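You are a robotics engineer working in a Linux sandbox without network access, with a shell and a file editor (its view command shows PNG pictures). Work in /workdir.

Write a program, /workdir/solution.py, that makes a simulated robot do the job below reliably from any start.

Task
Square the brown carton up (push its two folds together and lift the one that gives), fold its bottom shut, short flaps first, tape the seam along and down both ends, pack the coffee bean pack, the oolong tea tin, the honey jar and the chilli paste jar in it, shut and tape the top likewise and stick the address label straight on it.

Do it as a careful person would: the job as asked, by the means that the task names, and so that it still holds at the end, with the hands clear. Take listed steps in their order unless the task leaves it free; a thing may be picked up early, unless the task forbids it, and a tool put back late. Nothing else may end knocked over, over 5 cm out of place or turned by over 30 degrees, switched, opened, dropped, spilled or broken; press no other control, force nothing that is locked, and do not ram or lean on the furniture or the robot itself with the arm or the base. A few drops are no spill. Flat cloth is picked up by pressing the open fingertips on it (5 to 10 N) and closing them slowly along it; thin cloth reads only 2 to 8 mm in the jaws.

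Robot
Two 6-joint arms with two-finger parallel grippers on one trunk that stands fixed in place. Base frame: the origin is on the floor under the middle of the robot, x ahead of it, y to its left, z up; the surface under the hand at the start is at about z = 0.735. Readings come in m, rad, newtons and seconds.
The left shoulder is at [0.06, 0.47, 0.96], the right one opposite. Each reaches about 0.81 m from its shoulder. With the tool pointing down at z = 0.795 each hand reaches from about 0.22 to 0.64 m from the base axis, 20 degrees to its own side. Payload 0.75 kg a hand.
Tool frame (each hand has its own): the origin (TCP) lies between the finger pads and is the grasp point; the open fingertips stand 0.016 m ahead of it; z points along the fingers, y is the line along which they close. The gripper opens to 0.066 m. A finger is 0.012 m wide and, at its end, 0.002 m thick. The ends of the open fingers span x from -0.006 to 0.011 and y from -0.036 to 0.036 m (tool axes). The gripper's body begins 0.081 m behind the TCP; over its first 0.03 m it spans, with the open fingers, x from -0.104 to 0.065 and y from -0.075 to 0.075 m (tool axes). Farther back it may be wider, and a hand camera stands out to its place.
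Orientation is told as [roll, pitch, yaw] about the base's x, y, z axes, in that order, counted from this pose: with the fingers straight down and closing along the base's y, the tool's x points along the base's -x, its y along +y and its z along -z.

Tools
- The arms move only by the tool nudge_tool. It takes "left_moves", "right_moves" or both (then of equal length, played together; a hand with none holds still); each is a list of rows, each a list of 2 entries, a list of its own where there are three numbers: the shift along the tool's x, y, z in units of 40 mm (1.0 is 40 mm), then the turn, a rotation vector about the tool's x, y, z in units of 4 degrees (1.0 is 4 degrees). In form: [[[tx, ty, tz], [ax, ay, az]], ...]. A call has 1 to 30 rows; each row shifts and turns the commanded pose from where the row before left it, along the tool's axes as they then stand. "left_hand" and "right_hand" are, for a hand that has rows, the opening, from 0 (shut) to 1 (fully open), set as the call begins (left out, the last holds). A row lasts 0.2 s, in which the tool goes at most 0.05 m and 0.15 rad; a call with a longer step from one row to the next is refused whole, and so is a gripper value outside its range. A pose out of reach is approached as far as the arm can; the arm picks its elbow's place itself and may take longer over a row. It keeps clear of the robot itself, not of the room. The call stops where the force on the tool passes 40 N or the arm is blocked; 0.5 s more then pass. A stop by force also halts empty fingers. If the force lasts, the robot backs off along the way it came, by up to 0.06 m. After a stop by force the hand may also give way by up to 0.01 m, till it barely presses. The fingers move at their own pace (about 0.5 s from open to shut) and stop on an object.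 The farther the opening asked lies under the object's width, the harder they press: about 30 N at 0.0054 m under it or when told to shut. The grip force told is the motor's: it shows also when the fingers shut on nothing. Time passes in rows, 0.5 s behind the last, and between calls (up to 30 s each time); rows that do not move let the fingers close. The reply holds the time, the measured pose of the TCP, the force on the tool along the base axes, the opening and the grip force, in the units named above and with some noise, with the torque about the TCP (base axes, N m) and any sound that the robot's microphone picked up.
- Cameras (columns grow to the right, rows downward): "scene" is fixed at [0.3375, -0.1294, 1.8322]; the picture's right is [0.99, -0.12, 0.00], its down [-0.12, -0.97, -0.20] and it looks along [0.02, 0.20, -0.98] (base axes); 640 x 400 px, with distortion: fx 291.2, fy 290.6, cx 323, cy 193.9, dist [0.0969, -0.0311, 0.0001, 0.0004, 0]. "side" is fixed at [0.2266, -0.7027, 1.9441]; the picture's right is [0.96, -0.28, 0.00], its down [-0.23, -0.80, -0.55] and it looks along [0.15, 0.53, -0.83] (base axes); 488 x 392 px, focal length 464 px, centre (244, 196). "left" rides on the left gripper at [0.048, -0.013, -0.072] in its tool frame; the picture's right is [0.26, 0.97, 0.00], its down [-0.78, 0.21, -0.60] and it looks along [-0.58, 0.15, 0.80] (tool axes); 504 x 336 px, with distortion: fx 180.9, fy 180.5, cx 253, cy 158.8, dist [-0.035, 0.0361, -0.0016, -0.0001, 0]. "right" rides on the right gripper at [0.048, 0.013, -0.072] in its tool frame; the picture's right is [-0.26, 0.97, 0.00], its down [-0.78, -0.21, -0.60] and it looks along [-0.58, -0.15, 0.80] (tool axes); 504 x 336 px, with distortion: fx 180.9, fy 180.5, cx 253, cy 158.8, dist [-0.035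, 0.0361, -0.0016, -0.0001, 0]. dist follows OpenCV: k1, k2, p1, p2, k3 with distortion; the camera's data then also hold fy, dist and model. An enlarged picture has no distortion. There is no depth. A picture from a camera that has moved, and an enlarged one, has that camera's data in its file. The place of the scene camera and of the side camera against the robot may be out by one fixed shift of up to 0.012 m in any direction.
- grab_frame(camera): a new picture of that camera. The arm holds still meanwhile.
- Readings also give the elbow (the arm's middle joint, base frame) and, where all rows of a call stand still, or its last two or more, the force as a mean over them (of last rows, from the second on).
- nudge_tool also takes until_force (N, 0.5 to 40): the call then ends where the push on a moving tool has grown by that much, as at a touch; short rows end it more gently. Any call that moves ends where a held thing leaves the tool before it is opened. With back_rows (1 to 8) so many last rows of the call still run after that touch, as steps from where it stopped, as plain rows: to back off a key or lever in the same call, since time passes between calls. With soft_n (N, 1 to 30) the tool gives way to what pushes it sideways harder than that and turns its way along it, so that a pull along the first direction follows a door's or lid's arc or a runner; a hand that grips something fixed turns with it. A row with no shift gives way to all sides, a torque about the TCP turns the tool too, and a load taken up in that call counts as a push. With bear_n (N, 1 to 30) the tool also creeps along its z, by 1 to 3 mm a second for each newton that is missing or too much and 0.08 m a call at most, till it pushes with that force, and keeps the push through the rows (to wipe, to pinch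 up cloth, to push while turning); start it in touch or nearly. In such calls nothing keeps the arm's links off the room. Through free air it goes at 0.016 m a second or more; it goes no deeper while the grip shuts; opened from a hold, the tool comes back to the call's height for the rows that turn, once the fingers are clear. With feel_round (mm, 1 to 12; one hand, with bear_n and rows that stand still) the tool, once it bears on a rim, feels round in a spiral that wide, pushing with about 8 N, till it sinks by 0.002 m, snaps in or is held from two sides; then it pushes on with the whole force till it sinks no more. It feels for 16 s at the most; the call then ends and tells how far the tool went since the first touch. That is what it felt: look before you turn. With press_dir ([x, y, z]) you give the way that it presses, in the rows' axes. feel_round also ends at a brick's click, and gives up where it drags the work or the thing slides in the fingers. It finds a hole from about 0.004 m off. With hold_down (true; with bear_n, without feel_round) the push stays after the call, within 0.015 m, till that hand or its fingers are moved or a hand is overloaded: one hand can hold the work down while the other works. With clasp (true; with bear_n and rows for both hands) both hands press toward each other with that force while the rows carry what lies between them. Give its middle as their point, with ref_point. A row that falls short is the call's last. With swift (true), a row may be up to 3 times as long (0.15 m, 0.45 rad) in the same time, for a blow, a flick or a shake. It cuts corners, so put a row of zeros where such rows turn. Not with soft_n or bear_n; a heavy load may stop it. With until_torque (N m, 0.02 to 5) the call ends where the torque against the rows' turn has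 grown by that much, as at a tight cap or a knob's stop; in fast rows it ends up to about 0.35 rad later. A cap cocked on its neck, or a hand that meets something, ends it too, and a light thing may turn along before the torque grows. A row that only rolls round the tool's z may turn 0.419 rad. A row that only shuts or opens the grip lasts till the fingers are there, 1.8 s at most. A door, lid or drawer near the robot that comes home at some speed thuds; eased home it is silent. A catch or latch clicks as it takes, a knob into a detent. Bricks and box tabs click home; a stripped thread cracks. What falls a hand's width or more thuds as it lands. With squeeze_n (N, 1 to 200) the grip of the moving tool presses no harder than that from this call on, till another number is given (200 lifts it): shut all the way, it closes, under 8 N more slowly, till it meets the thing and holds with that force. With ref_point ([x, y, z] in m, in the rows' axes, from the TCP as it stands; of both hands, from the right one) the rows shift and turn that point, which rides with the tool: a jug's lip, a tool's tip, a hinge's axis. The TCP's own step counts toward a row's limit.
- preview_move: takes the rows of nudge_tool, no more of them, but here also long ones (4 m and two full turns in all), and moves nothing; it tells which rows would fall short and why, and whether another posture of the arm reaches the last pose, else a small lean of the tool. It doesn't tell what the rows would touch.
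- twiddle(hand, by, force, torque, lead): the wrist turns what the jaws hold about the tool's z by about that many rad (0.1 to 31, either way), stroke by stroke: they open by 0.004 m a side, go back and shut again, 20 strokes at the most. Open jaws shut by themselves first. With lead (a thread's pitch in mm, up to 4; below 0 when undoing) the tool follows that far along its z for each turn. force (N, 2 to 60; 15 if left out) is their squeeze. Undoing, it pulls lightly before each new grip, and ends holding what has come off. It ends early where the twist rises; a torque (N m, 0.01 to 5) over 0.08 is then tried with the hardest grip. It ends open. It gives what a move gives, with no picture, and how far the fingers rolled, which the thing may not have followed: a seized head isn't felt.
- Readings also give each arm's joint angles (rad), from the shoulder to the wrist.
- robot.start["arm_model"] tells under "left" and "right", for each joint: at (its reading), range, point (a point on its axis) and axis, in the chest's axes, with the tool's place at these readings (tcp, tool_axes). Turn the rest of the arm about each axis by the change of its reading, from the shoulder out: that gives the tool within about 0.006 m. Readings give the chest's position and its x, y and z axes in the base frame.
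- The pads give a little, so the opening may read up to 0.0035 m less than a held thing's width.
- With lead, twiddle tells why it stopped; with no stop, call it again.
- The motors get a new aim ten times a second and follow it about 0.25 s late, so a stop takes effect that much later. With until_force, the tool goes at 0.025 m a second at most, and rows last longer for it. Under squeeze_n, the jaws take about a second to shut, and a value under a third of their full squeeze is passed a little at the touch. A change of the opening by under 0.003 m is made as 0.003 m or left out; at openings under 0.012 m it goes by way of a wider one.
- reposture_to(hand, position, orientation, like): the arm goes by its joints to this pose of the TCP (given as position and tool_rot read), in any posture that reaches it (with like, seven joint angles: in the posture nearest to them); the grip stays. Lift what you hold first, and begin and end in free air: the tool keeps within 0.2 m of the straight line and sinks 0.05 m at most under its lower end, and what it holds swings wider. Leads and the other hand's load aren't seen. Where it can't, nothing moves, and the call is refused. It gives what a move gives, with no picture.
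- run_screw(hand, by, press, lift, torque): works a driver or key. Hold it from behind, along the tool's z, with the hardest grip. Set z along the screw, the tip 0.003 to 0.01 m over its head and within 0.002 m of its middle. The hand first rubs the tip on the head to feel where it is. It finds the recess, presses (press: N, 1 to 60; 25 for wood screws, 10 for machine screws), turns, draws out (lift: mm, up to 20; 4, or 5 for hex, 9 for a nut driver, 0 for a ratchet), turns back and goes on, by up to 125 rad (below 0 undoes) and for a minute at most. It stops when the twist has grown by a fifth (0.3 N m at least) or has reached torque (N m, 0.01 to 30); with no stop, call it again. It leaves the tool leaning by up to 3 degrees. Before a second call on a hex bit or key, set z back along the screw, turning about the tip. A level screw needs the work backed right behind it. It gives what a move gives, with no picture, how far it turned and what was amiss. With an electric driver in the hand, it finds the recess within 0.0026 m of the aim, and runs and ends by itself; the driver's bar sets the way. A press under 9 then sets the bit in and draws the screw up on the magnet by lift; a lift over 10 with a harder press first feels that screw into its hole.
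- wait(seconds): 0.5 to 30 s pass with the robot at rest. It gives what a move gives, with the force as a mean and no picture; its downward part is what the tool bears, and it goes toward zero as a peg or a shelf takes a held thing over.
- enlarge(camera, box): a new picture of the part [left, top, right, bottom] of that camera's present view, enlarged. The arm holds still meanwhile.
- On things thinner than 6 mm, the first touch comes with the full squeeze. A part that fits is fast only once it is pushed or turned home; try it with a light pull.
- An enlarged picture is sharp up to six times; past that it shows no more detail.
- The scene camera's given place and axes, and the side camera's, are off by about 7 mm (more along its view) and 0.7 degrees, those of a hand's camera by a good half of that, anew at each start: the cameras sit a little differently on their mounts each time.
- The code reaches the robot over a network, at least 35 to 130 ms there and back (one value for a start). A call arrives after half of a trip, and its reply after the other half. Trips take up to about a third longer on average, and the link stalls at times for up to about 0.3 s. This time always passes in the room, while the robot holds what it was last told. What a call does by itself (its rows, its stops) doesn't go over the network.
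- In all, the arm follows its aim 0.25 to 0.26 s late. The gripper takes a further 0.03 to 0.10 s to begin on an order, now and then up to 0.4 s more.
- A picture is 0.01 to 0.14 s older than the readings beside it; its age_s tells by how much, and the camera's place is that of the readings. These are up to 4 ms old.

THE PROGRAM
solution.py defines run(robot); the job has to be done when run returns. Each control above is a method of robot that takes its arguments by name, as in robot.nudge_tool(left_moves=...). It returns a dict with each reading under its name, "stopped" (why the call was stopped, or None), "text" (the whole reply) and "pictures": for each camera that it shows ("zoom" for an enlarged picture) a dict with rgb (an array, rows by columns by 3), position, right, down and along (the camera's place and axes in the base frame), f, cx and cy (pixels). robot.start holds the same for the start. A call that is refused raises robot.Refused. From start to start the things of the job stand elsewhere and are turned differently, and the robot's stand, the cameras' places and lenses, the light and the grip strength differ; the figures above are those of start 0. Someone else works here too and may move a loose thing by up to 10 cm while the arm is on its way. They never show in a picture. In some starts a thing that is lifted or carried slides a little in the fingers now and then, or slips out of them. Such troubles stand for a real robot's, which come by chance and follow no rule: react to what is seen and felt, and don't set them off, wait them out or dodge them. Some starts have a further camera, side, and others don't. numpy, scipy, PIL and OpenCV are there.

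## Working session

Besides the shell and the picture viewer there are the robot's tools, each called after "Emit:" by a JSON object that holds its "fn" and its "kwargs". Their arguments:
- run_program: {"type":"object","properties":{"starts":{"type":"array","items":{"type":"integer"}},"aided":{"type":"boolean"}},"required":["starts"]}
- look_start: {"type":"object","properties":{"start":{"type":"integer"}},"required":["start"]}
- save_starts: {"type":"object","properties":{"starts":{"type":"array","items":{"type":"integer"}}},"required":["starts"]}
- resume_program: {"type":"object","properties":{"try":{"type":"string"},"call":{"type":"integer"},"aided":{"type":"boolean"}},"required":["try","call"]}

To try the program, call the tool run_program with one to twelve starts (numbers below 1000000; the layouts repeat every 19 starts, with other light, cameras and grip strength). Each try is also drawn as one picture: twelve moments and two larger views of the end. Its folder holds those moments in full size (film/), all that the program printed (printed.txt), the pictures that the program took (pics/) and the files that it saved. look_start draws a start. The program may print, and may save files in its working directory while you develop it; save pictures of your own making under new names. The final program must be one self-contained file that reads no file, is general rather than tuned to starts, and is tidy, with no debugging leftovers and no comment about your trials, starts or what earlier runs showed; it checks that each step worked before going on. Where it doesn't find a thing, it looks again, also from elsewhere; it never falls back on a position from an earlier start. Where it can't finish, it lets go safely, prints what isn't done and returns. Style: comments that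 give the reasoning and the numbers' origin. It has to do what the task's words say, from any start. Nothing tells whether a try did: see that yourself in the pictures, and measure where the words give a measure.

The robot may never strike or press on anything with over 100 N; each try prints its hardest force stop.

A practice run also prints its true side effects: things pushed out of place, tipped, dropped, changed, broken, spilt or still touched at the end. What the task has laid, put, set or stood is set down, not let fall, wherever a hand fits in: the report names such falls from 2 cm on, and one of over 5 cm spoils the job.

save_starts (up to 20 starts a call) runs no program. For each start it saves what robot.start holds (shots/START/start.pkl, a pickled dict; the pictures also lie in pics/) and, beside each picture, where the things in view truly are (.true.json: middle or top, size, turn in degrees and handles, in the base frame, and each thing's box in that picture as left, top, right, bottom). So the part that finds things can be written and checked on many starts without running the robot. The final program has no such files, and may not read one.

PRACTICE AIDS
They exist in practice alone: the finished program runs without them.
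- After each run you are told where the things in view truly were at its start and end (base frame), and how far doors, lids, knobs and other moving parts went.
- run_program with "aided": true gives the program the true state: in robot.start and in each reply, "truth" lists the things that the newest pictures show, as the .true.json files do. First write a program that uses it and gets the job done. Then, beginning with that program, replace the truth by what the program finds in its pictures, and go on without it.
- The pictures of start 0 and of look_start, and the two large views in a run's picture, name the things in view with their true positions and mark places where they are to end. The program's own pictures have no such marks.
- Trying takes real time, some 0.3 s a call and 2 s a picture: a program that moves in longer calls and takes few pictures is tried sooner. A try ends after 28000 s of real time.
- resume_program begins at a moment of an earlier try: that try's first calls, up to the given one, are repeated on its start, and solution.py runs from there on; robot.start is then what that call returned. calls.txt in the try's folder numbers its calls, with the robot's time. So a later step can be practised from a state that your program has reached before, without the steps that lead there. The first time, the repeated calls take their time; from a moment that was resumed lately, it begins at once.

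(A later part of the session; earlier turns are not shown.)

Emit:
{"fn": "run_program", "kwargs": {"starts": [77,78,81,82,83,84,85,86,89,90,91,92], "aided": true}}

```text
start 77: the program ran to its end; ended at 1494 s after 807 calls; force stops 0; side effects: none; picture: runs/107_start77/film.png
truly, at the start (base frame, m): brown carton middle [0.374, 0.029, 0.737], turned -87.0 degrees; coffee bean pack middle [0.33, 0.372, 0.779], turned 70.0 degrees; brown carton inside top [0.329, 0.027, 0.813], turned -87.0 degrees; oolong tea tin middle [0.362, 0.456, 0.776], turned 70.0 degrees; honey jar middle [0.414, 0.34, 0.771], turned 70.0 degrees; chilli paste jar middle [0.446, 0.424, 0.765], turned 70.0 degrees; address label middle [0.394, -0.456, 0.81], turned -90.0 degrees; brown carton left wall middle [0.372, 0.064, 0.743], turned to 2.0 degrees (shut 90.0, open 0.0); brown carton back wall middle [0.381, -0.121, 0.746], turned to 178.0 degrees (shut 90.0, open 0.0); brown carton front bottom flap middle [0.285, 0.025, 0.737], turned to 0.0 degrees (shut 90.0, open 0.0); brown carton left bottom flap middle [0.288, 0.06, 0.743], turned to 0.0 degrees (shut 90.0, open 0.0); brown carton back bottom flap middle [0.292, -0.125, 0.746], turned to 0.0 degrees (shut 90.0, open 0.0); brown carton front top flap middle [0.463, 0.033, 0.737], turned to 0.0 degrees (shut 90.0, open 0.0); brown carton left top flap middle [0.457, 0.068, 0.743], turned to 0.0 degrees (shut 90.0, open 0.0); brown carton back top flap middle [0.469, -0.117, 0.746], turned to 0.0 degrees (shut 90.0, open 0.0); flat produce tray middle [0.388, 0.398, 0.742], turned 70.0 degrees
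truly, at the end (base frame, m): brown carton middle [0.495, 0.024, 0.787], turned -95.0 degrees; coffee bean pack middle [0.425, 0.118, 0.781], turned -6.0 degrees; brown carton inside top [0.419, 0.03, 0.743], turned -95.0 degrees; oolong tea tin middle [0.411, -0.054, 0.778], turned -115.0 degrees; honey jar middle [0.416, 0.002, 0.772], turned -118.0 degrees; chilli paste jar middle [0.42, 0.056, 0.766], turned -147.0 degrees; address label middle [0.386, 0.026, 0.84], turned -4.0 degrees
truly, parts that move: brown carton left wall turns from 90 (shut) to 0 (open) degrees: 2 at the start, 2 to 135 on the way, 89 at the end; brown carton back wall turns from 90 (shut) to 0 (open) degrees: 178 at the start, 45 to 178 on the way, 91 at the end; brown carton front bottom flap turns from 90 (shut) to 0 (open) degrees: 0 at the start, -1.1 to 90.3 on the way, 90 at the end; brown carton left bottom flap turns from 90 (shut) to 0 (open) degrees: 0 at the start, -0.8 to 90 on the way, 89.7 at the end; brown carton back bottom flap turns from 90 (shut) to 0 (open) degrees: 0 at the start, -0.8 to 90.3 on the way, 90 at the end; brown carton front top flap turns from 90 (shut) to 0 (open) degrees: 0 at the start, -56 to 90.3 on the way, 90.2 at the end; brown carton left top flap turns from 90 (shut) to 0 (open) degrees: 0 at the start, -43.2 to 96.2 on the way, 89.9 at the end; brown carton back top flap turns from 90 (shut) to 0 (open) degrees: 0 at the start, -57.8 to 90.3 on the way, 90.3 at the end

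start 78: the program ran to its end; ended at 640 s after 330 calls; force stops 0; side effects: none; picture: runs/107_start78/film.png
truly, at the start (base frame, m): brown carton middle [0.421, 0.072, 0.737], turned -95.0 degrees; coffee bean pack middle [0.436, 0.263, 0.779], turned 171.0 degrees; brown carton inside top [0.377, 0.076, 0.813], turned -95.0 degrees; oolong tea tin middle [0.347, 0.278, 0.776], turned 171.0 degrees; honey jar middle [0.451, 0.352, 0.771], turned 171.0 degrees; chilli paste jar middle [0.362, 0.367, 0.765], turned 171.0 degrees; address label middle [0.444, -0.406, 0.81], turned -90.0 degrees; brown carton back bottom flap middle [0.319, -0.069, 0.746], turned to 0.0 degrees (shut 90.0, open 0.0); brown carton back wall middle [0.408, -0.077, 0.746], turned to 178.0 degrees (shut 90.0, open 0.0); brown carton front bottom flap middle [0.333, 0.08, 0.737], turned to 0.0 degrees (shut 90.0, open 0.0); brown carton left bottom flap middle [0.34, 0.115, 0.743], turned to 0.0 degrees (shut 90.0, open 0.0); brown carton left wall middle [0.425, 0.107, 0.743], turned to 2.0 degrees (shut 90.0, open 0.0); brown carton back top flap middle [0.496, -0.086, 0.746], turned to 0.0 degrees (shut 90.0, open 0.0); brown carton front top flap middle [0.51, 0.064, 0.737], turned to 0.0 degrees (shut 90.0, open 0.0); brown carton left top flap middle [0.509, 0.099, 0.743], turned to 0.0 degrees (shut 90.0, open 0.0); red tape gun middle [0.455, -0.261, 0.764], turned 1.0 degrees
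truly, at the end (base frame, m): brown carton middle [0.681, 0.425, 0.89], turned -133.0 degrees; coffee bean pack middle [0.436, 0.265, 0.779], turned 171.0 degrees; brown carton inside top [0.714, 0.394, 0.814], turned -133.0 degrees; oolong tea tin middle [0.347, 0.28, 0.776], turned 171.0 degrees; honey jar middle [0.449, 0.356, 0.771], turned 170.0 degrees; chilli paste jar middle [0.361, 0.369, 0.765], turned 171.0 degrees; address label middle [0.444, -0.406, 0.81], turned -90.0 degrees; red tape gun middle [0.455, -0.261, 0.764], turned 1.0 degrees
truly, parts that move: brown carton back bottom flap turns from 90 (shut) to 0 (open) degrees: 0 at the start, -0.4 to 32.7 on the way, -0.4 at the end; brown carton back wall turns from 90 (shut) to 0 (open) degrees: 178 at the start, 45 to 178 on the way, 92.9 at the end; brown carton front bottom flap turns from 90 (shut) to 0 (open) degrees: 0 at the start, -1.3 to 0.2 on the way, -1.2 at the end; brown carton left bottom flap turns from 90 (shut) to 0 (open) degrees: 0 at the start, -0.8 to 91.3 on the way, 74.6 at the end; brown carton left wall turns from 90 (shut) to 0 (open) degrees: 2 at the start, 2 to 135 on the way, 87.1 at the end; brown carton back top flap turns from 90 (shut) to 0 (open) degrees: 0 at the start, -3.7 to 1.5 on the way, -1.5 at the end; brown carton front top flap turns from 90 (shut) to 0 (open) degrees: 0 at the start, -24.8 to 2.5 on the way, -24.8 at the end; brown carton left top flap turns from 90 (shut) to 0 (open) degrees: 0 at the start, -0.4 to 0.1 on the way, -0.4 at the end
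While trying to long1: the far flap jams on the short ones
While trying to long1: the carton is not to be found
While trying to long1: the carton is not to be found
While trying to long1: the carton is not to be found
While trying to long1: the carton is not to be found

start 81: the program did not end by itself; ended at 186 s after 98 calls; force stops 0; side effects: none; picture: runs/107_start81/film.png
truly, at the start (base frame, m): brown carton middle [0.418, 0.076, 0.737], turned -102.0 degrees; coffee bean pack middle [0.449, 0.445, 0.779], turned 0.0 degrees; brown carton inside top [0.375, 0.085, 0.813], turned -102.0 degrees; oolong tea tin middle [0.539, 0.445, 0.776], turned 0.0 degrees; honey jar middle [0.449, 0.355, 0.771], turned 0.0 degrees; chilli paste jar middle [0.539, 0.355, 0.765], turned 0.0 degrees; address label middle [0.444, -0.406, 0.81], turned -90.0 degrees; brown carton back wall middle [0.386, -0.071, 0.746], turned to 178.0 degrees (shut 90.0, open 0.0); brown carton back bottom flap middle [0.299, -0.052, 0.746], turned to 0.0 degrees (shut 90.0, open 0.0); brown carton back top flap middle [0.472, -0.09, 0.746], turned to 0.0 degrees (shut 90.0, open 0.0); brown carton front bottom flap middle [0.331, 0.095, 0.737], turned to 0.0 degrees (shut 90.0, open 0.0); brown carton left wall middle [0.426, 0.11, 0.743], turned to 2.0 degrees (shut 90.0, open 0.0); brown carton left bottom flap middle [0.343, 0.128, 0.743], turned to 0.0 degrees (shut 90.0, open 0.0); brown carton front top flap middle [0.505, 0.056, 0.737], turned to 0.0 degrees (shut 90.0, open 0.0); brown carton left top flap middle [0.509, 0.092, 0.743], turned to 0.0 degrees (shut 90.0, open 0.0); red tape gun middle [0.476, -0.267, 0.764], turned 0.0 degrees
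truly, at the end (base frame, m): brown carton middle [0.418, 0.076, 0.737], turned -102.0 degrees; coffee bean pack middle [0.449, 0.445, 0.779], turned 0.0 degrees; brown carton inside top [0.375, 0.085, 0.813], turned -102.0 degrees; oolong tea tin middle [0.539, 0.445, 0.776], turned 0.0 degrees; honey jar middle [0.449, 0.355, 0.771], turned 0.0 degrees; chilli paste jar middle [0.539, 0.355, 0.765], turned 0.0 degrees; address label middle [0.444, -0.406, 0.81], turned -90.0 degrees
truly, parts that move: brown carton back wall turns from 90 (shut) to 0 (open) degrees: 178 at the start, 178 to 178 on the way, 178 at the end; brown carton back bottom flap turns from 90 (shut) to 0 (open) degrees: 0 at the start, 0 to 0 on the way, 0 at the end; brown carton back top flap turns from 90 (shut) to 0 (open) degrees: 0 at the start, 0 to 0 on the way, 0 at the end; brown carton front bottom flap turns from 90 (shut) to 0 (open) degrees: 0 at the start, 0 to 0 on the way, 0 at the end; brown carton left wall turns from 90 (shut) to 0 (open) degrees: 2 at the start, 2 to 2 on the way, 2 at the end; brown carton left bottom flap turns from 90 (shut) to 0 (open) degrees: 0 at the start, 0 to 0 on the way, 0 at the end; brown carton front top flap turns from 90 (shut) to 0 (open) degrees: 0 at the start, 0 to 0 on the way, 0 at the end; brown carton left top flap turns from 90 (shut) to 0 (open) degrees: 0 at the start, 0 to 0 on the way, 0 at the end

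start 82: the program ran to its end; ended at 1556 s after 892 calls; force stops 0; side effects: none; picture: runs/107_start82/film.png
truly, at the start (base frame, m): coffee bean pack middle [0.482, 0.45, 0.779], turned -158.0 degrees; brown carton inside top [0.4, 0.229, 0.813], turned -90.0 degrees; oolong tea tin middle [0.399, 0.417, 0.776], turned -158.0 degrees; honey jar middle [0.449, 0.533, 0.771], turned -158.0 degrees; chilli paste jar middle [0.366, 0.5, 0.765], turned -158.0 degrees; address label middle [0.444, -0.256, 0.81], turned -90.0 degrees; brown carton back bottom flap middle [0.356, 0.079, 0.746], turned to 0.0 degrees (shut 90.0, open 0.0); brown carton back wall middle [0.445, 0.079, 0.746], turned to 178.0 degrees (shut 90.0, open 0.0); red tape gun middle [0.465, -0.101, 0.764], turned 2.0 degrees; brown carton front bottom flap middle [0.356, 0.229, 0.737], turned to 0.0 degrees (shut 90.0, open 0.0); flat produce tray middle [0.424, 0.475, 0.742], turned -158.0 degrees; brown carton back top flap middle [0.534, 0.079, 0.746], turned to 0.0 degrees (shut 90.0, open 0.0); brown carton left bottom flap middle [0.36, 0.264, 0.743], turned to 0.0 degrees (shut 90.0, open 0.0); brown carton left wall middle [0.445, 0.264, 0.743], turned to 2.0 degrees (shut 90.0, open 0.0); brown carton left top flap middle [0.53, 0.264, 0.743], turned to 0.0 degrees (shut 90.0, open 0.0); label feeder middle [0.47, -0.256, 0.772], turned -90.0 degrees
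truly, at the end (base frame, m): brown carton middle [0.471, 0.127, 0.787], turned -93.0 degrees; coffee bean pack middle [0.397, 0.221, 0.781], turned -2.0 degrees; brown carton inside top [0.394, 0.13, 0.743], turned -93.0 degrees; oolong tea tin middle [0.39, 0.045, 0.778], turned 19.0 degrees; honey jar middle [0.392, 0.101, 0.772], turned 17.0 degrees; chilli paste jar middle [0.394, 0.156, 0.766], turned 107.0 degrees; address label middle [0.366, 0.125, 0.84], turned -3.0 degrees
truly, parts that move: brown carton back bottom flap turns from 90 (shut) to 0 (open) degrees: 0 at the start, -0.7 to 90.3 on the way, 90 at the end; brown carton back wall turns from 90 (shut) to 0 (open) degrees: 178 at the start, 45 to 178 on the way, 90.8 at the end; brown carton front bottom flap turns from 90 (shut) to 0 (open) degrees: 0 at the start, -0.6 to 90.3 on the way, 90 at the end; brown carton back top flap turns from 90 (shut) to 0 (open) degrees: 0 at the start, -60.4 to 90.3 on the way, 90.3 at the end; brown carton left bottom flap turns from 90 (shut) to 0 (open) degrees: 0 at the start, -24.6 to 90 on the way, 89.7 at the end; brown carton left wall turns from 90 (shut) to 0 (open) degrees: 2 at the start, 2 to 135 on the way, 89.2 at the end; brown carton left top flap turns from 90 (shut) to 0 (open) degrees: 0 at the start, -43 to 94 on the way, 89.9 at the end; brown carton front top flap turns from 90 (shut) to 0 (open) degrees: 0 at the start, -49.6 to 90.3 on the way, 90.2 at the end

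start 83: the program ran to its end; ended at 1659 s after 927 calls; force stops 0; side effects: none; picture: runs/107_start83/film.png
truly, at the start (base frame, m): brown carton middle [0.361, 0.13, 0.737], turned -91.0 degrees; coffee bean pack middle [0.369, 0.528, 0.779], turned -28.0 degrees; brown carton inside top [0.316, 0.131, 0.813], turned -91.0 degrees; oolong tea tin middle [0.449, 0.486, 0.776], turned -28.0 degrees; honey jar middle [0.327, 0.449, 0.771], turned -28.0 degrees; chilli paste jar middle [0.406, 0.406, 0.765], turned -28.0 degrees; address label middle [0.394, -0.356, 0.81], turned -90.0 degrees; brown carton back bottom flap middle [0.268, -0.018, 0.746], turned to 0.0 degrees (shut 90.0, open 0.0); brown carton back wall middle [0.357, -0.02, 0.746], turned to 178.0 degrees (shut 90.0, open 0.0); brown carton front bottom flap middle [0.272, 0.131, 0.737], turned to 0.0 degrees (shut 90.0, open 0.0); brown carton left bottom flap middle [0.276, 0.166, 0.743], turned to 0.0 degrees (shut 90.0, open 0.0); brown carton left wall middle [0.361, 0.165, 0.743], turned to 2.0 degrees (shut 90.0, open 0.0); brown carton back top flap middle [0.446, -0.022, 0.746], turned to 0.0 degrees (shut 90.0, open 0.0); brown carton front top flap middle [0.449, 0.128, 0.737], turned to 0.0 degrees (shut 90.0, open 0.0); brown carton left top flap middle [0.446, 0.163, 0.743], turned to 0.0 degrees (shut 90.0, open 0.0); flat produce tray middle [0.388, 0.467, 0.742], turned -28.0 degrees
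truly, at the end (base frame, m): brown carton middle [0.463, 0.04, 0.787], turned -92.0 degrees; coffee bean pack middle [0.389, 0.131, 0.781], turned 178.0 degrees; brown carton inside top [0.387, 0.043, 0.743], turned -92.0 degrees; oolong tea tin middle [0.379, -0.044, 0.778], turned 150.0 degrees; honey jar middle [0.382, 0.014, 0.772], turned 149.0 degrees; chilli paste jar middle [0.387, 0.068, 0.766], turned 144.0 degrees; address label middle [0.358, 0.035, 0.84], turned -4.0 degrees
truly, parts that move: brown carton back bottom flap turns from 90 (shut) to 0 (open) degrees: 0 at the start, -2.8 to 90.3 on the way, 90 at the end; brown carton back wall turns from 90 (shut) to 0 (open) degrees: 178 at the start, 45 to 178 on the way, 91 at the end; brown carton front bottom flap turns from 90 (shut) to 0 (open) degrees: 0 at the start, -1.6 to 90.3 on the way, 90 at the end; brown carton left bottom flap turns from 90 (shut) to 0 (open) degrees: 0 at the start, -1.1 to 90 on the way, 89.7 at the end; brown carton left wall turns from 90 (shut) to 0 (open) degrees: 2 at the start, 2 to 135 on the way, 89 at the end; brown carton back top flap turns from 90 (shut) to 0 (open) degrees: 0 at the start, -58.9 to 90.3 on the way, 90.3 at the end; brown carton front top flap turns from 90 (shut) to 0 (open) degrees: 0 at the start, -54.9 to 90.3 on the way, 90.2 at the end; brown carton left top flap turns from 90 (shut) to 0 (open) degrees: 0 at the start, -43.1 to 95.6 on the way, 89.9 at the end
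While trying to tape1b: a thing has slipped out of the fingers

start 84: the program ran to its end; ended at 1602 s after 871 calls; force stops 0; side effects: none; picture: runs/107_start84/film.png
truly, at the start (base frame, m): brown carton middle [0.372, 0.176, 0.737], turned -92.0 degrees; coffee bean pack middle [0.43, 0.433, 0.779], turned -127.0 degrees; brown carton inside top [0.328, 0.178, 0.813], turned -92.0 degrees; oolong tea tin middle [0.375, 0.362, 0.776], turned -127.0 degrees; honey jar middle [0.359, 0.488, 0.771], turned -127.0 degrees; chilli paste jar middle [0.304, 0.417, 0.765], turned -127.0 degrees; address label middle [0.394, -0.306, 0.81], turned -90.0 degrees; brown carton back bottom flap middle [0.277, 0.03, 0.746], turned to 0.0 degrees (shut 90.0, open 0.0); brown carton back wall middle [0.366, 0.027, 0.746], turned to 178.0 degrees (shut 90.0, open 0.0); flat produce tray middle [0.367, 0.425, 0.742], turned -127.0 degrees; brown carton back top flap middle [0.454, 0.023, 0.746], turned to 0.0 degrees (shut 90.0, open 0.0); brown carton front bottom flap middle [0.283, 0.18, 0.737], turned to 0.0 degrees (shut 90.0, open 0.0); brown carton left bottom flap middle [0.289, 0.215, 0.743], turned to 0.0 degrees (shut 90.0, open 0.0); brown carton left wall middle [0.374, 0.211, 0.743], turned to 2.0 degrees (shut 90.0, open 0.0); red tape gun middle [0.409, -0.165, 0.764], turned 0.0 degrees; brown carton front top flap middle [0.461, 0.172, 0.737], turned to 0.0 degrees (shut 90.0, open 0.0)
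truly, at the end (base frame, m): brown carton middle [0.481, 0.098, 0.787], turned -91.0 degrees; coffee bean pack middle [0.406, 0.187, 0.781], turned -1.0 degrees; brown carton inside top [0.405, 0.1, 0.743], turned -91.0 degrees; oolong tea tin middle [0.402, 0.016, 0.778], turned 47.0 degrees; honey jar middle [0.406, 0.073, 0.772], turned 140.0 degrees; chilli paste jar middle [0.406, 0.127, 0.766], turned 53.0 degrees; address label middle [0.372, 0.096, 0.84], turned 0.0 degrees
truly, parts that move: brown carton back bottom flap turns from 90 (shut) to 0 (open) degrees: 0 at the start, -0.5 to 90.3 on the way, 90 at the end; brown carton back wall turns from 90 (shut) to 0 (open) degrees: 178 at the start, 45 to 178 on the way, 91.2 at the end; brown carton back top flap turns from 90 (shut) to 0 (open) degrees: 0 at the start, -59.8 to 90.3 on the way, 90.3 at the end; brown carton front bottom flap turns from 90 (shut) to 0 (open) degrees: 0 at the start, -0.4 to 90.3 on the way, 90 at the end; brown carton left bottom flap turns from 90 (shut) to 0 (open) degrees: 0 at the start, 0 to 91.9 on the way, 89.7 at the end; brown carton left wall turns from 90 (shut) to 0 (open) degrees: 2 at the start, 2 to 135 on the way, 88.8 at the end; brown carton front top flap turns from 90 (shut) to 0 (open) degrees: 0 at the start, -57.2 to 90.3 on the way, 90.2 at the end; brown carton left top flap turns from 90 (shut) to 0 (open) degrees: 0 at the start, -43.4 to 92.8 on the way, 89.9 at the end
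While trying to coffee: a thing has slipped out of the fingers

start 85: the program ran to its end; ended at 1557 s after 839 calls; force stops 0; side effects: none; picture: runs/107_start85/film.png
truly, at the start (base frame, m): brown carton middle [0.475, 0.043, 0.737], turned -84.0 degrees; coffee bean pack middle [0.486, 0.291, 0.779], turned 117.0 degrees; brown carton inside top [0.431, 0.038, 0.813], turned -84.0 degrees; oolong tea tin middle [0.445, 0.371, 0.776], turned 117.0 degrees; honey jar middle [0.566, 0.332, 0.771], turned 117.0 degrees; chilli paste jar middle [0.525, 0.412, 0.765], turned 117.0 degrees; address label middle [0.494, -0.456, 0.81], turned -90.0 degrees; brown carton back bottom flap middle [0.402, -0.116, 0.746], turned to 0.0 degrees (shut 90.0, open 0.0); brown carton front bottom flap middle [0.387, 0.034, 0.737], turned to 0.0 degrees (shut 90.0, open 0.0); brown carton back wall middle [0.491, -0.106, 0.746], turned to 178.0 degrees (shut 90.0, open 0.0); brown carton left bottom flap middle [0.387, 0.069, 0.743], turned to 0.0 degrees (shut 90.0, open 0.0); brown carton left wall middle [0.472, 0.078, 0.743], turned to 2.0 degrees (shut 90.0, open 0.0); brown carton back top flap middle [0.579, -0.097, 0.746], turned to 0.0 degrees (shut 90.0, open 0.0); flat produce tray middle [0.505, 0.351, 0.742], turned 117.0 degrees; brown carton front top flap middle [0.564, 0.052, 0.737], turned to 0.0 degrees (shut 90.0, open 0.0); brown carton left top flap middle [0.556, 0.086, 0.743], turned to 0.0 degrees (shut 90.0, open 0.0)
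truly, at the end (base frame, m): brown carton middle [0.479, 0.025, 0.787], turned -91.0 degrees; coffee bean pack middle [0.402, 0.116, 0.781], turned -1.0 degrees; brown carton inside top [0.402, 0.026, 0.743], turned -91.0 degrees; oolong tea tin middle [0.396, -0.059, 0.778], turned -65.0 degrees; honey jar middle [0.399, -0.001, 0.772], turned -65.0 degrees; chilli paste jar middle [0.399, 0.052, 0.766], turned -126.0 degrees; address label middle [0.374, 0.019, 0.84], turned -2.0 degrees
truly, parts that move: brown carton back bottom flap turns from 90 (shut) to 0 (open) degrees: 0 at the start, -1.7 to 90.3 on the way, 90 at the end; brown carton front bottom flap turns from 90 (shut) to 0 (open) degrees: 0 at the start, -1 to 90.3 on the way, 90 at the end; brown carton back wall turns from 90 (shut) to 0 (open) degrees: 178 at the start, 45 to 178 on the way, 91 at the end; brown carton left bottom flap turns from 90 (shut) to 0 (open) degrees: 0 at the start, -12.6 to 90.3 on the way, 89.7 at the end; brown carton left wall turns from 90 (shut) to 0 (open) degrees: 2 at the start, 2 to 135 on the way, 89 at the end; brown carton back top flap turns from 90 (shut) to 0 (open) degrees: 0 at the start, -55.4 to 90.3 on the way, 90.3 at the end; brown carton front top flap turns from 90 (shut) to 0 (open) degrees: 0 at the start, -58.1 to 90.3 on the way, 90.1 at the end; brown carton left top flap turns from 90 (shut) to 0 (open) degrees: 0 at the start, -43.3 to 96.5 on the way, 89.9 at the end

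start 86: the program ran to its end; ended at 1480 s after 853 calls; force stops 0; side effects: none; picture: runs/107_start86/film.png
truly, at the start (base frame, m): brown carton middle [0.445, 0.179, 0.737], turned -90.0 degrees; coffee bean pack middle [0.494, 0.545, 0.779], turned -129.0 degrees; brown carton inside top [0.4, 0.179, 0.813], turned -90.0 degrees; oolong tea tin middle [0.437, 0.476, 0.776], turned -129.0 degrees; honey jar middle [0.425, 0.602, 0.771], turned -129.0 degrees; chilli paste jar middle [0.368, 0.533, 0.765], turned -129.0 degrees; address label middle [0.444, -0.306, 0.81], turned -90.0 degrees; label feeder middle [0.47, -0.306, 0.772], turned -90.0 degrees; brown carton left bottom flap middle [0.36, 0.214, 0.743], turned to 0.0 degrees (shut 90.0, open 0.0); flat produce tray middle [0.431, 0.539, 0.742], turned -129.0 degrees; red tape gun middle [0.476, -0.171, 0.764], turned 0.0 degrees; brown carton front bottom flap middle [0.356, 0.179, 0.737], turned to 0.0 degrees (shut 90.0, open 0.0); brown carton left wall middle [0.445, 0.214, 0.743], turned to 2.0 degrees (shut 90.0, open 0.0)
truly, at the end (base frame, m): brown carton middle [0.481, 0.099, 0.787], turned -95.0 degrees; coffee bean pack middle [0.413, 0.191, 0.781], turned -5.0 degrees; brown carton inside top [0.405, 0.106, 0.743], turned -95.0 degrees; oolong tea tin middle [0.399, 0.02, 0.778], turned 45.0 degrees; honey jar middle [0.404, 0.08, 0.772], turned 42.0 degrees; chilli paste jar middle [0.406, 0.134, 0.766], turned 49.0 degrees; address label middle [0.373, 0.095, 0.84], turned -6.0 degrees
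truly, parts that move: brown carton left bottom flap turns from 90 (shut) to 0 (open) degrees: 0 at the start, -13.3 to 90.9 on the way, 89.7 at the end; brown carton front bottom flap turns from 90 (shut) to 0 (open) degrees: 0 at the start, -0.6 to 90.3 on the way, 90 at the end; brown carton left wall turns from 90 (shut) to 0 (open) degrees: 2 at the start, 2 to 135 on the way, 88.9 at the end; brown carton left top flap turns from 90 (shut) to 0 (open) degrees: 0 at the start, -43.2 to 97.9 on the way, 89.9 at the end; brown carton front top flap turns from 90 (shut) to 0 (open) degrees: 0 at the start, -57 to 90.3 on the way, 90.2 at the end; brown carton back bottom flap turns from 90 (shut) to 0 (open) degrees: 0 at the start, 0 to 90.3 on the way, 90 at the end; brown carton back wall turns from 90 (shut) to 0 (open) degrees: 178 at the start, 45 to 178 on the way, 91.1 at the end; brown carton right bottom flap turns from 90 (shut) to 0 (open) degrees: -0 at the start, -11.7 to 96.1 on the way, 89.7 at the end

start 89: the program ran to its end; ended at 1587 s after 880 calls; force stops 1, the hardest at 40 N; side effects: none; picture: runs/107_start89/film.png
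truly, at the start (base frame, m): brown carton middle [0.378, 0.239, 0.737], turned -93.0 degrees; coffee bean pack middle [0.33, 0.616, 0.779], turned -11.0 degrees; brown carton inside top [0.334, 0.241, 0.813], turned -93.0 degrees; oolong tea tin middle [0.419, 0.599, 0.776], turned -11.0 degrees; honey jar middle [0.313, 0.527, 0.771], turned -11.0 degrees; chilli paste jar middle [0.402, 0.51, 0.765], turned -11.0 degrees; address label middle [0.394, -0.256, 0.81], turned -90.0 degrees; brown carton back bottom flap middle [0.282, 0.093, 0.746], turned to 0.0 degrees (shut 90.0, open 0.0); brown carton back wall middle [0.371, 0.089, 0.746], turned to 178.0 degrees (shut 90.0, open 0.0); brown carton back top flap middle [0.46, 0.085, 0.746], turned to 0.0 degrees (shut 90.0, open 0.0); red tape gun middle [0.422, -0.106, 0.764], turned -2.0 degrees; brown carton left wall middle [0.38, 0.274, 0.743], turned to 2.0 degrees (shut 90.0, open 0.0); brown carton left bottom flap middle [0.295, 0.278, 0.743], turned to 0.0 degrees (shut 90.0, open 0.0); brown carton front bottom flap middle [0.289, 0.243, 0.737], turned to 0.0 degrees (shut 90.0, open 0.0); brown carton left top flap middle [0.465, 0.27, 0.743], turned to 0.0 degrees (shut 90.0, open 0.0); flat produce tray middle [0.366, 0.563, 0.742], turned -11.0 degrees
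truly, at the end (base frame, m): brown carton middle [0.477, 0.192, 0.787], turned -96.0 degrees; coffee bean pack middle [0.408, 0.289, 0.781], turned 175.0 degrees; brown carton inside top [0.4, 0.2, 0.743], turned -96.0 degrees; oolong tea tin middle [0.39, 0.119, 0.778], turned 166.0 degrees; honey jar middle [0.399, 0.177, 0.772], turned -51.0 degrees; chilli paste jar middle [0.403, 0.231, 0.766], turned 162.0 degrees; address label middle [0.37, 0.2, 0.84], turned -6.0 degrees
truly, parts that move: brown carton back bottom flap turns from 90 (shut) to 0 (open) degrees: 0 at the start, 0 to 90.3 on the way, 90 at the end; brown carton back wall turns from 90 (shut) to 0 (open) degrees: 178 at the start, 45 to 178 on the way, 89.5 at the end; brown carton back top flap turns from 90 (shut) to 0 (open) degrees: 0 at the start, -58.4 to 90.3 on the way, 90.3 at the end; brown carton left wall turns from 90 (shut) to 0 (open) degrees: 2 at the start, 2 to 135 on the way, 90.5 at the end; brown carton left bottom flap turns from 90 (shut) to 0 (open) degrees: 0 at the start, -13.5 to 94.3 on the way, 89.7 at the end; brown carton front bottom flap turns from 90 (shut) to 0 (open) degrees: 0 at the start, -0.1 to 90.3 on the way, 90 at the end; brown carton left top flap turns from 90 (shut) to 0 (open) degrees: 0 at the start, -43.8 to 91.9 on the way, 89.9 at the end; brown carton front top flap turns from 90 (shut) to 0 (open) degrees: 0 at the start, -52.7 to 90.3 on the way, 90.1 at the end
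While trying to smooth: a hand has met something

start 90: the program ran to its end; ended at 1504 s after 840 calls; force stops 0; side effects: none; picture: runs/107_start90/film.png
truly, at the start (base frame, m): brown carton middle [0.421, 0.067, 0.737], turned -95.0 degrees; coffee bean pack middle [0.527, 0.384, 0.779], turned 102.0 degrees; brown carton inside top [0.377, 0.071, 0.813], turned -95.0 degrees; oolong tea tin middle [0.508, 0.472, 0.776], turned 102.0 degrees; honey jar middle [0.615, 0.403, 0.771], turned 102.0 degrees; chilli paste jar middle [0.596, 0.491, 0.765], turned 102.0 degrees; address label middle [0.444, -0.406, 0.81], turned -90.0 degrees; brown carton back bottom flap middle [0.32, -0.075, 0.746], turned to 0.0 degrees (shut 90.0, open 0.0); brown carton back wall middle [0.408, -0.082, 0.746], turned to 178.0 degrees (shut 90.0, open 0.0); brown carton front bottom flap middle [0.333, 0.075, 0.737], turned to 0.0 degrees (shut 90.0, open 0.0); brown carton left bottom flap middle [0.34, 0.109, 0.743], turned to 0.0 degrees (shut 90.0, open 0.0); brown carton back top flap middle [0.497, -0.09, 0.746], turned to 0.0 degrees (shut 90.0, open 0.0); brown carton left wall middle [0.424, 0.102, 0.743], turned to 2.0 degrees (shut 90.0, open 0.0); brown carton front top flap middle [0.51, 0.06, 0.737], turned to 0.0 degrees (shut 90.0, open 0.0); brown carton left top flap middle [0.509, 0.095, 0.743], turned to 0.0 degrees (shut 90.0, open 0.0); red tape gun middle [0.469, -0.259, 0.764], turned -3.0 degrees
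truly, at the end (base frame, m): brown carton middle [0.484, 0.019, 0.787], turned -91.0 degrees; coffee bean pack middle [0.41, 0.107, 0.781], turned 0.0 degrees; brown carton inside top [0.407, 0.02, 0.743], turned -91.0 degrees; oolong tea tin middle [0.405, -0.062, 0.778], turned -79.0 degrees; honey jar middle [0.406, -0.006, 0.772], turned -79.0 degrees; chilli paste jar middle [0.407, 0.049, 0.766], turned -140.0 degrees; address label middle [0.377, 0.014, 0.84], turned -2.0 degrees
truly, parts that move: brown carton back bottom flap turns from 90 (shut) to 0 (open) degrees: 0 at the start, -0.4 to 90.3 on the way, 90 at the end; brown carton back wall turns from 90 (shut) to 0 (open) degrees: 178 at the start, 45 to 178 on the way, 90.9 at the end; brown carton front bottom flap turns from 90 (shut) to 0 (open) degrees: 0 at the start, -1.4 to 90.3 on the way, 90 at the end; brown carton left bottom flap turns from 90 (shut) to 0 (open) degrees: 0 at the start, -0.4 to 90.1 on the way, 89.7 at the end; brown carton back top flap turns from 90 (shut) to 0 (open) degrees: 0 at the start, -57.3 to 90.3 on the way, 90.3 at the end; brown carton left wall turns from 90 (shut) to 0 (open) degrees: 2 at the start, 2 to 135 on the way, 89.1 at the end; brown carton front top flap turns from 90 (shut) to 0 (open) degrees: 0 at the start, -57.2 to 90.3 on the way, 90.2 at the end; brown carton left top flap turns from 90 (shut) to 0 (open) degrees: 0 at the start, -43.6 to 97.3 on the way, 89.9 at the end

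start 91: the program ran to its end; ended at 1513 s after 874 calls; force stops 0; side effects: none; picture: runs/107_start91/film.png
truly, at the start (base frame, m): brown carton middle [0.43, 0.176, 0.737], turned -87.0 degrees; coffee bean pack middle [0.509, 0.482, 0.779], turned -72.0 degrees; brown carton inside top [0.385, 0.173, 0.813], turned -87.0 degrees; oolong tea tin middle [0.537, 0.397, 0.776], turned -72.0 degrees; honey jar middle [0.424, 0.454, 0.771], turned -72.0 degrees; chilli paste jar middle [0.451, 0.369, 0.765], turned -72.0 degrees; address label middle [0.444, -0.306, 0.81], turned -90.0 degrees; brown carton back bottom flap middle [0.348, 0.022, 0.746], turned to 0.0 degrees (shut 90.0, open 0.0); brown carton back wall middle [0.437, 0.026, 0.746], turned to 178.0 degrees (shut 90.0, open 0.0); brown carton front bottom flap middle [0.341, 0.171, 0.737], turned to 0.0 degrees (shut 90.0, open 0.0); brown carton left bottom flap middle [0.343, 0.207, 0.743], turned to 0.0 degrees (shut 90.0, open 0.0); brown carton back top flap middle [0.525, 0.03, 0.746], turned to 0.0 degrees (shut 90.0, open 0.0); red tape gun middle [0.453, -0.164, 0.764], turned 3.0 degrees; brown carton left wall middle [0.428, 0.211, 0.743], turned to 2.0 degrees (shut 90.0, open 0.0); brown carton front top flap middle [0.518, 0.18, 0.737], turned to 0.0 degrees (shut 90.0, open 0.0); brown carton left top flap middle [0.513, 0.215, 0.743], turned to 0.0 degrees (shut 90.0, open 0.0)
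truly, at the end (base frame, m): brown carton middle [0.487, 0.097, 0.787], turned -96.0 degrees; coffee bean pack middle [0.42, 0.193, 0.781], turned -6.0 degrees; brown carton inside top [0.411, 0.105, 0.743], turned -96.0 degrees; oolong tea tin middle [0.402, 0.022, 0.778], turned 100.0 degrees; honey jar middle [0.409, 0.079, 0.772], turned 101.0 degrees; chilli paste jar middle [0.414, 0.133, 0.766], turned -108.0 degrees; address label middle [0.383, 0.102, 0.84], turned -6.0 degrees
truly, parts that move: brown carton back bottom flap turns from 90 (shut) to 0 (open) degrees: 0 at the start, 0 to 90.3 on the way, 90 at the end; brown carton back wall turns from 90 (shut) to 0 (open) degrees: 178 at the start, 45 to 178 on the way, 90.2 at the end; brown carton front bottom flap turns from 90 (shut) to 0 (open) degrees: 0 at the start, 0 to 90.3 on the way, 90 at the end; brown carton left bottom flap turns from 90 (shut) to 0 (open) degrees: 0 at the start, -12.2 to 90.3 on the way, 89.7 at the end; brown carton back top flap turns from 90 (shut) to 0 (open) degrees: 0 at the start, -57.8 to 90.3 on the way, 90.3 at the end; brown carton left wall turns from 90 (shut) to 0 (open) degrees: 2 at the start, 2 to 135 on the way, 89.8 at the end; brown carton front top flap turns from 90 (shut) to 0 (open) degrees: 0 at the start, -57 to 90.3 on the way, 90.1 at the end; brown carton left top flap turns from 90 (shut) to 0 (open) degrees: 0 at the start, -42.9 to 92.2 on the way, 89.9 at the end

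start 92: the program ran to its end; ended at 1532 s after 872 calls; force stops 0; side effects: none; picture: runs/107_start92/film.png
truly, at the start (base frame, m): brown carton middle [0.42, 0.117, 0.737], turned -93.0 degrees; coffee bean pack middle [0.439, 0.409, 0.779], turned 16.0 degrees; brown carton inside top [0.375, 0.12, 0.813], turned -93.0 degrees; oolong tea tin middle [0.526, 0.434, 0.776], turned 16.0 degrees; honey jar middle [0.464, 0.322, 0.771], turned 16.0 degrees; chilli paste jar middle [0.551, 0.347, 0.765], turned 16.0 degrees; address label middle [0.444, -0.356, 0.81], turned -90.0 degrees; brown carton back bottom flap middle [0.323, -0.027, 0.746], turned to 0.0 degrees (shut 90.0, open 0.0); brown carton back wall middle [0.412, -0.032, 0.746], turned to 178.0 degrees (shut 90.0, open 0.0); brown carton back top flap middle [0.5, -0.037, 0.746], turned to 0.0 degrees (shut 90.0, open 0.0); brown carton front bottom flap middle [0.331, 0.122, 0.737], turned to 0.0 degrees (shut 90.0, open 0.0); brown carton left bottom flap middle [0.337, 0.157, 0.743], turned to 0.0 degrees (shut 90.0, open 0.0); brown carton left wall middle [0.422, 0.153, 0.743], turned to 2.0 degrees (shut 90.0, open 0.0); red tape gun middle [0.446, -0.208, 0.764], turned 0.0 degrees; brown carton front top flap middle [0.508, 0.113, 0.737], turned to 0.0 degrees (shut 90.0, open 0.0); brown carton left top flap middle [0.506, 0.148, 0.743], turned to 0.0 degrees (shut 90.0, open 0.0)
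truly, at the end (base frame, m): brown carton middle [0.473, 0.047, 0.787], turned -95.0 degrees; coffee bean pack middle [0.403, 0.142, 0.781], turned 175.0 degrees; brown carton inside top [0.397, 0.054, 0.743], turned -95.0 degrees; oolong tea tin middle [0.39, -0.03, 0.778], turned -170.0 degrees; honey jar middle [0.394, 0.027, 0.772], turned 129.0 degrees; chilli paste jar middle [0.399, 0.081, 0.766], turned 130.0 degrees; address label middle [0.368, 0.05, 0.84], turned -6.0 degrees
truly, parts that move: brown carton back bottom flap turns from 90 (shut) to 0 (open) degrees: 0 at the start, -1.4 to 90.3 on the way, 90 at the end; brown carton back wall turns from 90 (shut) to 0 (open) degrees: 178 at the start, 45 to 178 on the way, 90.9 at the end; brown carton back top flap turns from 90 (shut) to 0 (open) degrees: 0 at the start, -58.6 to 90.3 on the way, 90.3 at the end; brown carton front bottom flap turns from 90 (shut) to 0 (open) degrees: 0 at the start, -1.5 to 90.3 on the way, 90 at the end; brown carton left bottom flap turns from 90 (shut) to 0 (open) degrees: 0 at the start, -1.3 to 90 on the way, 89.7 at the end; brown carton left wall turns from 90 (shut) to 0 (open) degrees: 2 at the start, 2 to 135 on the way, 89.1 at the end; brown carton front top flap turns from 90 (shut) to 0 (open) degrees: 0 at the start, -53.6 to 90.3 on the way, 90.1 at the end; brown carton left top flap turns from 90 (shut) to 0 (open) degrees: 0 at the start, -43.6 to 91.9 on the way, 89.9 at the end
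```

```bash
cd /workdir; ls runs/107_start81 | head; tail -3 runs/107_start81/calls.txt; tail -5 runs/107_start81/printed.txt; tail -3 runs/107_start81/log.txt | cut -c1-200; dmesg 2>/dev/null | tail -3; echo; sed -n '/STEP carry1/,$p' runs/107_start78/log.txt | grep -v "^CK" | sed 's/array//g; s/  */ /g' | cut -c1-190 | head -48
```

```text
calls.txt
film
film.png
log.txt
moves.pkl
pics
printed.txt
solution.py
96 182.9 s wait
97 182.9 s grab_frame
98 186.1 s nudge_tool
   STOCK chilli paste jar 0.82 [0.539 0.35  0.74 ] 0.0
   CHOICE park 1.0 0.8
   CHOICE park 1.0 0.8

STEP carry1
 CHOICE carry the carton 1.0 (-20, (1, 1))
 LOOK still carton 0.23 0.26 0 0.4
 CARTON #249 [0.31, 0.15] [ 0.398 -0.013 0.912] yaw 0.4 tilt 0 skew -2 up [-1 0 3 0] low [0 0 0 0] err [-1 2 0 0 -2 0 3 0]
STEP short1
 CHOICE fold the short flaps 1.0 (1, 1)
 LOOK still carton 0.31 0.31 0 0.1
 CARTON #260 [0.32, 0.29] [ 0.4 -0.012 0.912] yaw 0.3 tilt 0 skew -1 up [ 0 -1 48 44] low [0 0 0 0] err [ 0 1 0 0 0 -2 2 0]
STEP long1
 CHOICE take the far flap 1.0 (45, (-1, -1))
 LOOK still carton 0.33 0.32 1 0.1
 > #274 forked: [ 0.397 -0.011 0.912] yaw 0.2 tilt 0 skew 3 up [ 0 0 82 97] low [0 2 0 0] [ 2 -2 9] [0 1 5] [0.0025, 0.0]
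 > #277 right off: [ 0.41 -0.015 0.92 ] yaw 4.5 tilt 8 skew 3 up [32 -1 90 96] low [0 0 0 0] [ 2 -2 20] [1 0 1] [0.0037, 0.0]
 !! MISHAP long1 the far flap jams on the short ones
 > #278 mishap: [ 0.41 -0.015 0.92 ] yaw 4.5 tilt 8 skew 3 up [32 -1 90 96] low [0 0 0 0] [ 2 -2 20] [1 0 1] [0.0037, 0.0]
 CHOICE park 1.0 0.8
 CHOICE park 1.0 0.8
 CARTON #289 WIDE [0.11, 0.14] [0.477 0.094 0.912] yaw 0.9 tilt 0 skew 0 up [ 1 -35 4 11] low [0 0 0 0] no truth
 CHOICE look 1.0 (70, -1)
 CARTON #292 WIDE [0.1, 0.09] [0.532 0.045 0.912] yaw -8.6 tilt 0 skew -13 up [17 4 84 48] low [0 0 0 0] no truth
 CHOICE look 1.0 (70, -1)
 CARTON #295 WIDE [0.12, 0.11] [0.341 0.049 0.912] yaw 0.4 tilt 0 skew 3 up [19 1 88 10] low [0 0 0 0] no truth
 !! MISHAP long1 the carton is not to be found
 > #296 mishap: ? [-1 -3 2] [-3 1 -1] [0.0208, 0.0]
 CHOICE park 1.0 0.8
 CHOICE park 1.0 0.8
 CARTON #300 WIDE [0.1, 0.15] [0.477 0.098 0.912] yaw 0.7 tilt 0 skew -7 up [ 0 -35 11 44] low [0 0 0 0] no truth
 CHOICE look 1.0 (70, -1)
 CARTON #303 WIDE [0.09, 0.1] [ 0.403 -0.156 0.912] yaw -43.1 tilt 0 skew -5 up [35 -4 87 -6] low [0 0 0 0] no truth
 CHOICE look 1.0 (70, -1)
 CARTON #306 WIDE [0.1, 0.14] [0.344 0.009 0.912] yaw 1.7 tilt 0 skew -2 up [-2 0 3 39] low [0 0 0 0] no truth
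 !! MISHAP long1 the carton is not to be found
 > #307 mishap: ? [-1 -3 1] [-1 3 0] [0.0208, 0.0]
 CHOICE park 1.0 0.8
 CHOICE park 1.0 0.8
 CARTON #311 WIDE [0.1, 0.14] [0.477 0.096 0.912] yaw 0.2 tilt 0 skew -0 up [ 1 14 6 46] low [0 0 0 0] no truth
 CHOICE look 1.0 (70, -1)
 CARTON #314 WIDE [0.07, 0.08] [ 0.397 -0.14 0.912] yaw -51.9 tilt 0 skew 4 up [32 -1 81 0] low [0 0 0 0] no truth
 CHOICE look 1.0 (70, -1)
 CARTON #317 WIDE [0.08, 0.11] [0.344 0.04 0.912] yaw 1.0 tilt 0 skew 3 up [ 0 -1 65 9] low [0 0 0 0] no truth
 !! MISHAP long1 the carton is not to be found
 > #318 mishap: ? [ 0 -4 2] [-2 2 0] [0.0208, 0.0]
 CHOICE park 1.0 0.8
 CHOICE park 1.0 0.8
 CARTON #322 WIDE [0.11, 0.15] [0.476 0.098 0.912] yaw 0.1 tilt 0 skew -7 up [ 0 2 12 43] low [0 0 0 0] no truth
 CHOICE look 1.0 (70, -1)
 CARTON #325 WIDE [0.1, 0.1] [0.537 0.043 0.912] yaw -5.6 tilt 0 skew -14 up [50 0 88 58] low [0 0 0 0] no truth
 CHOICE look 1.0 (70, -1)
```

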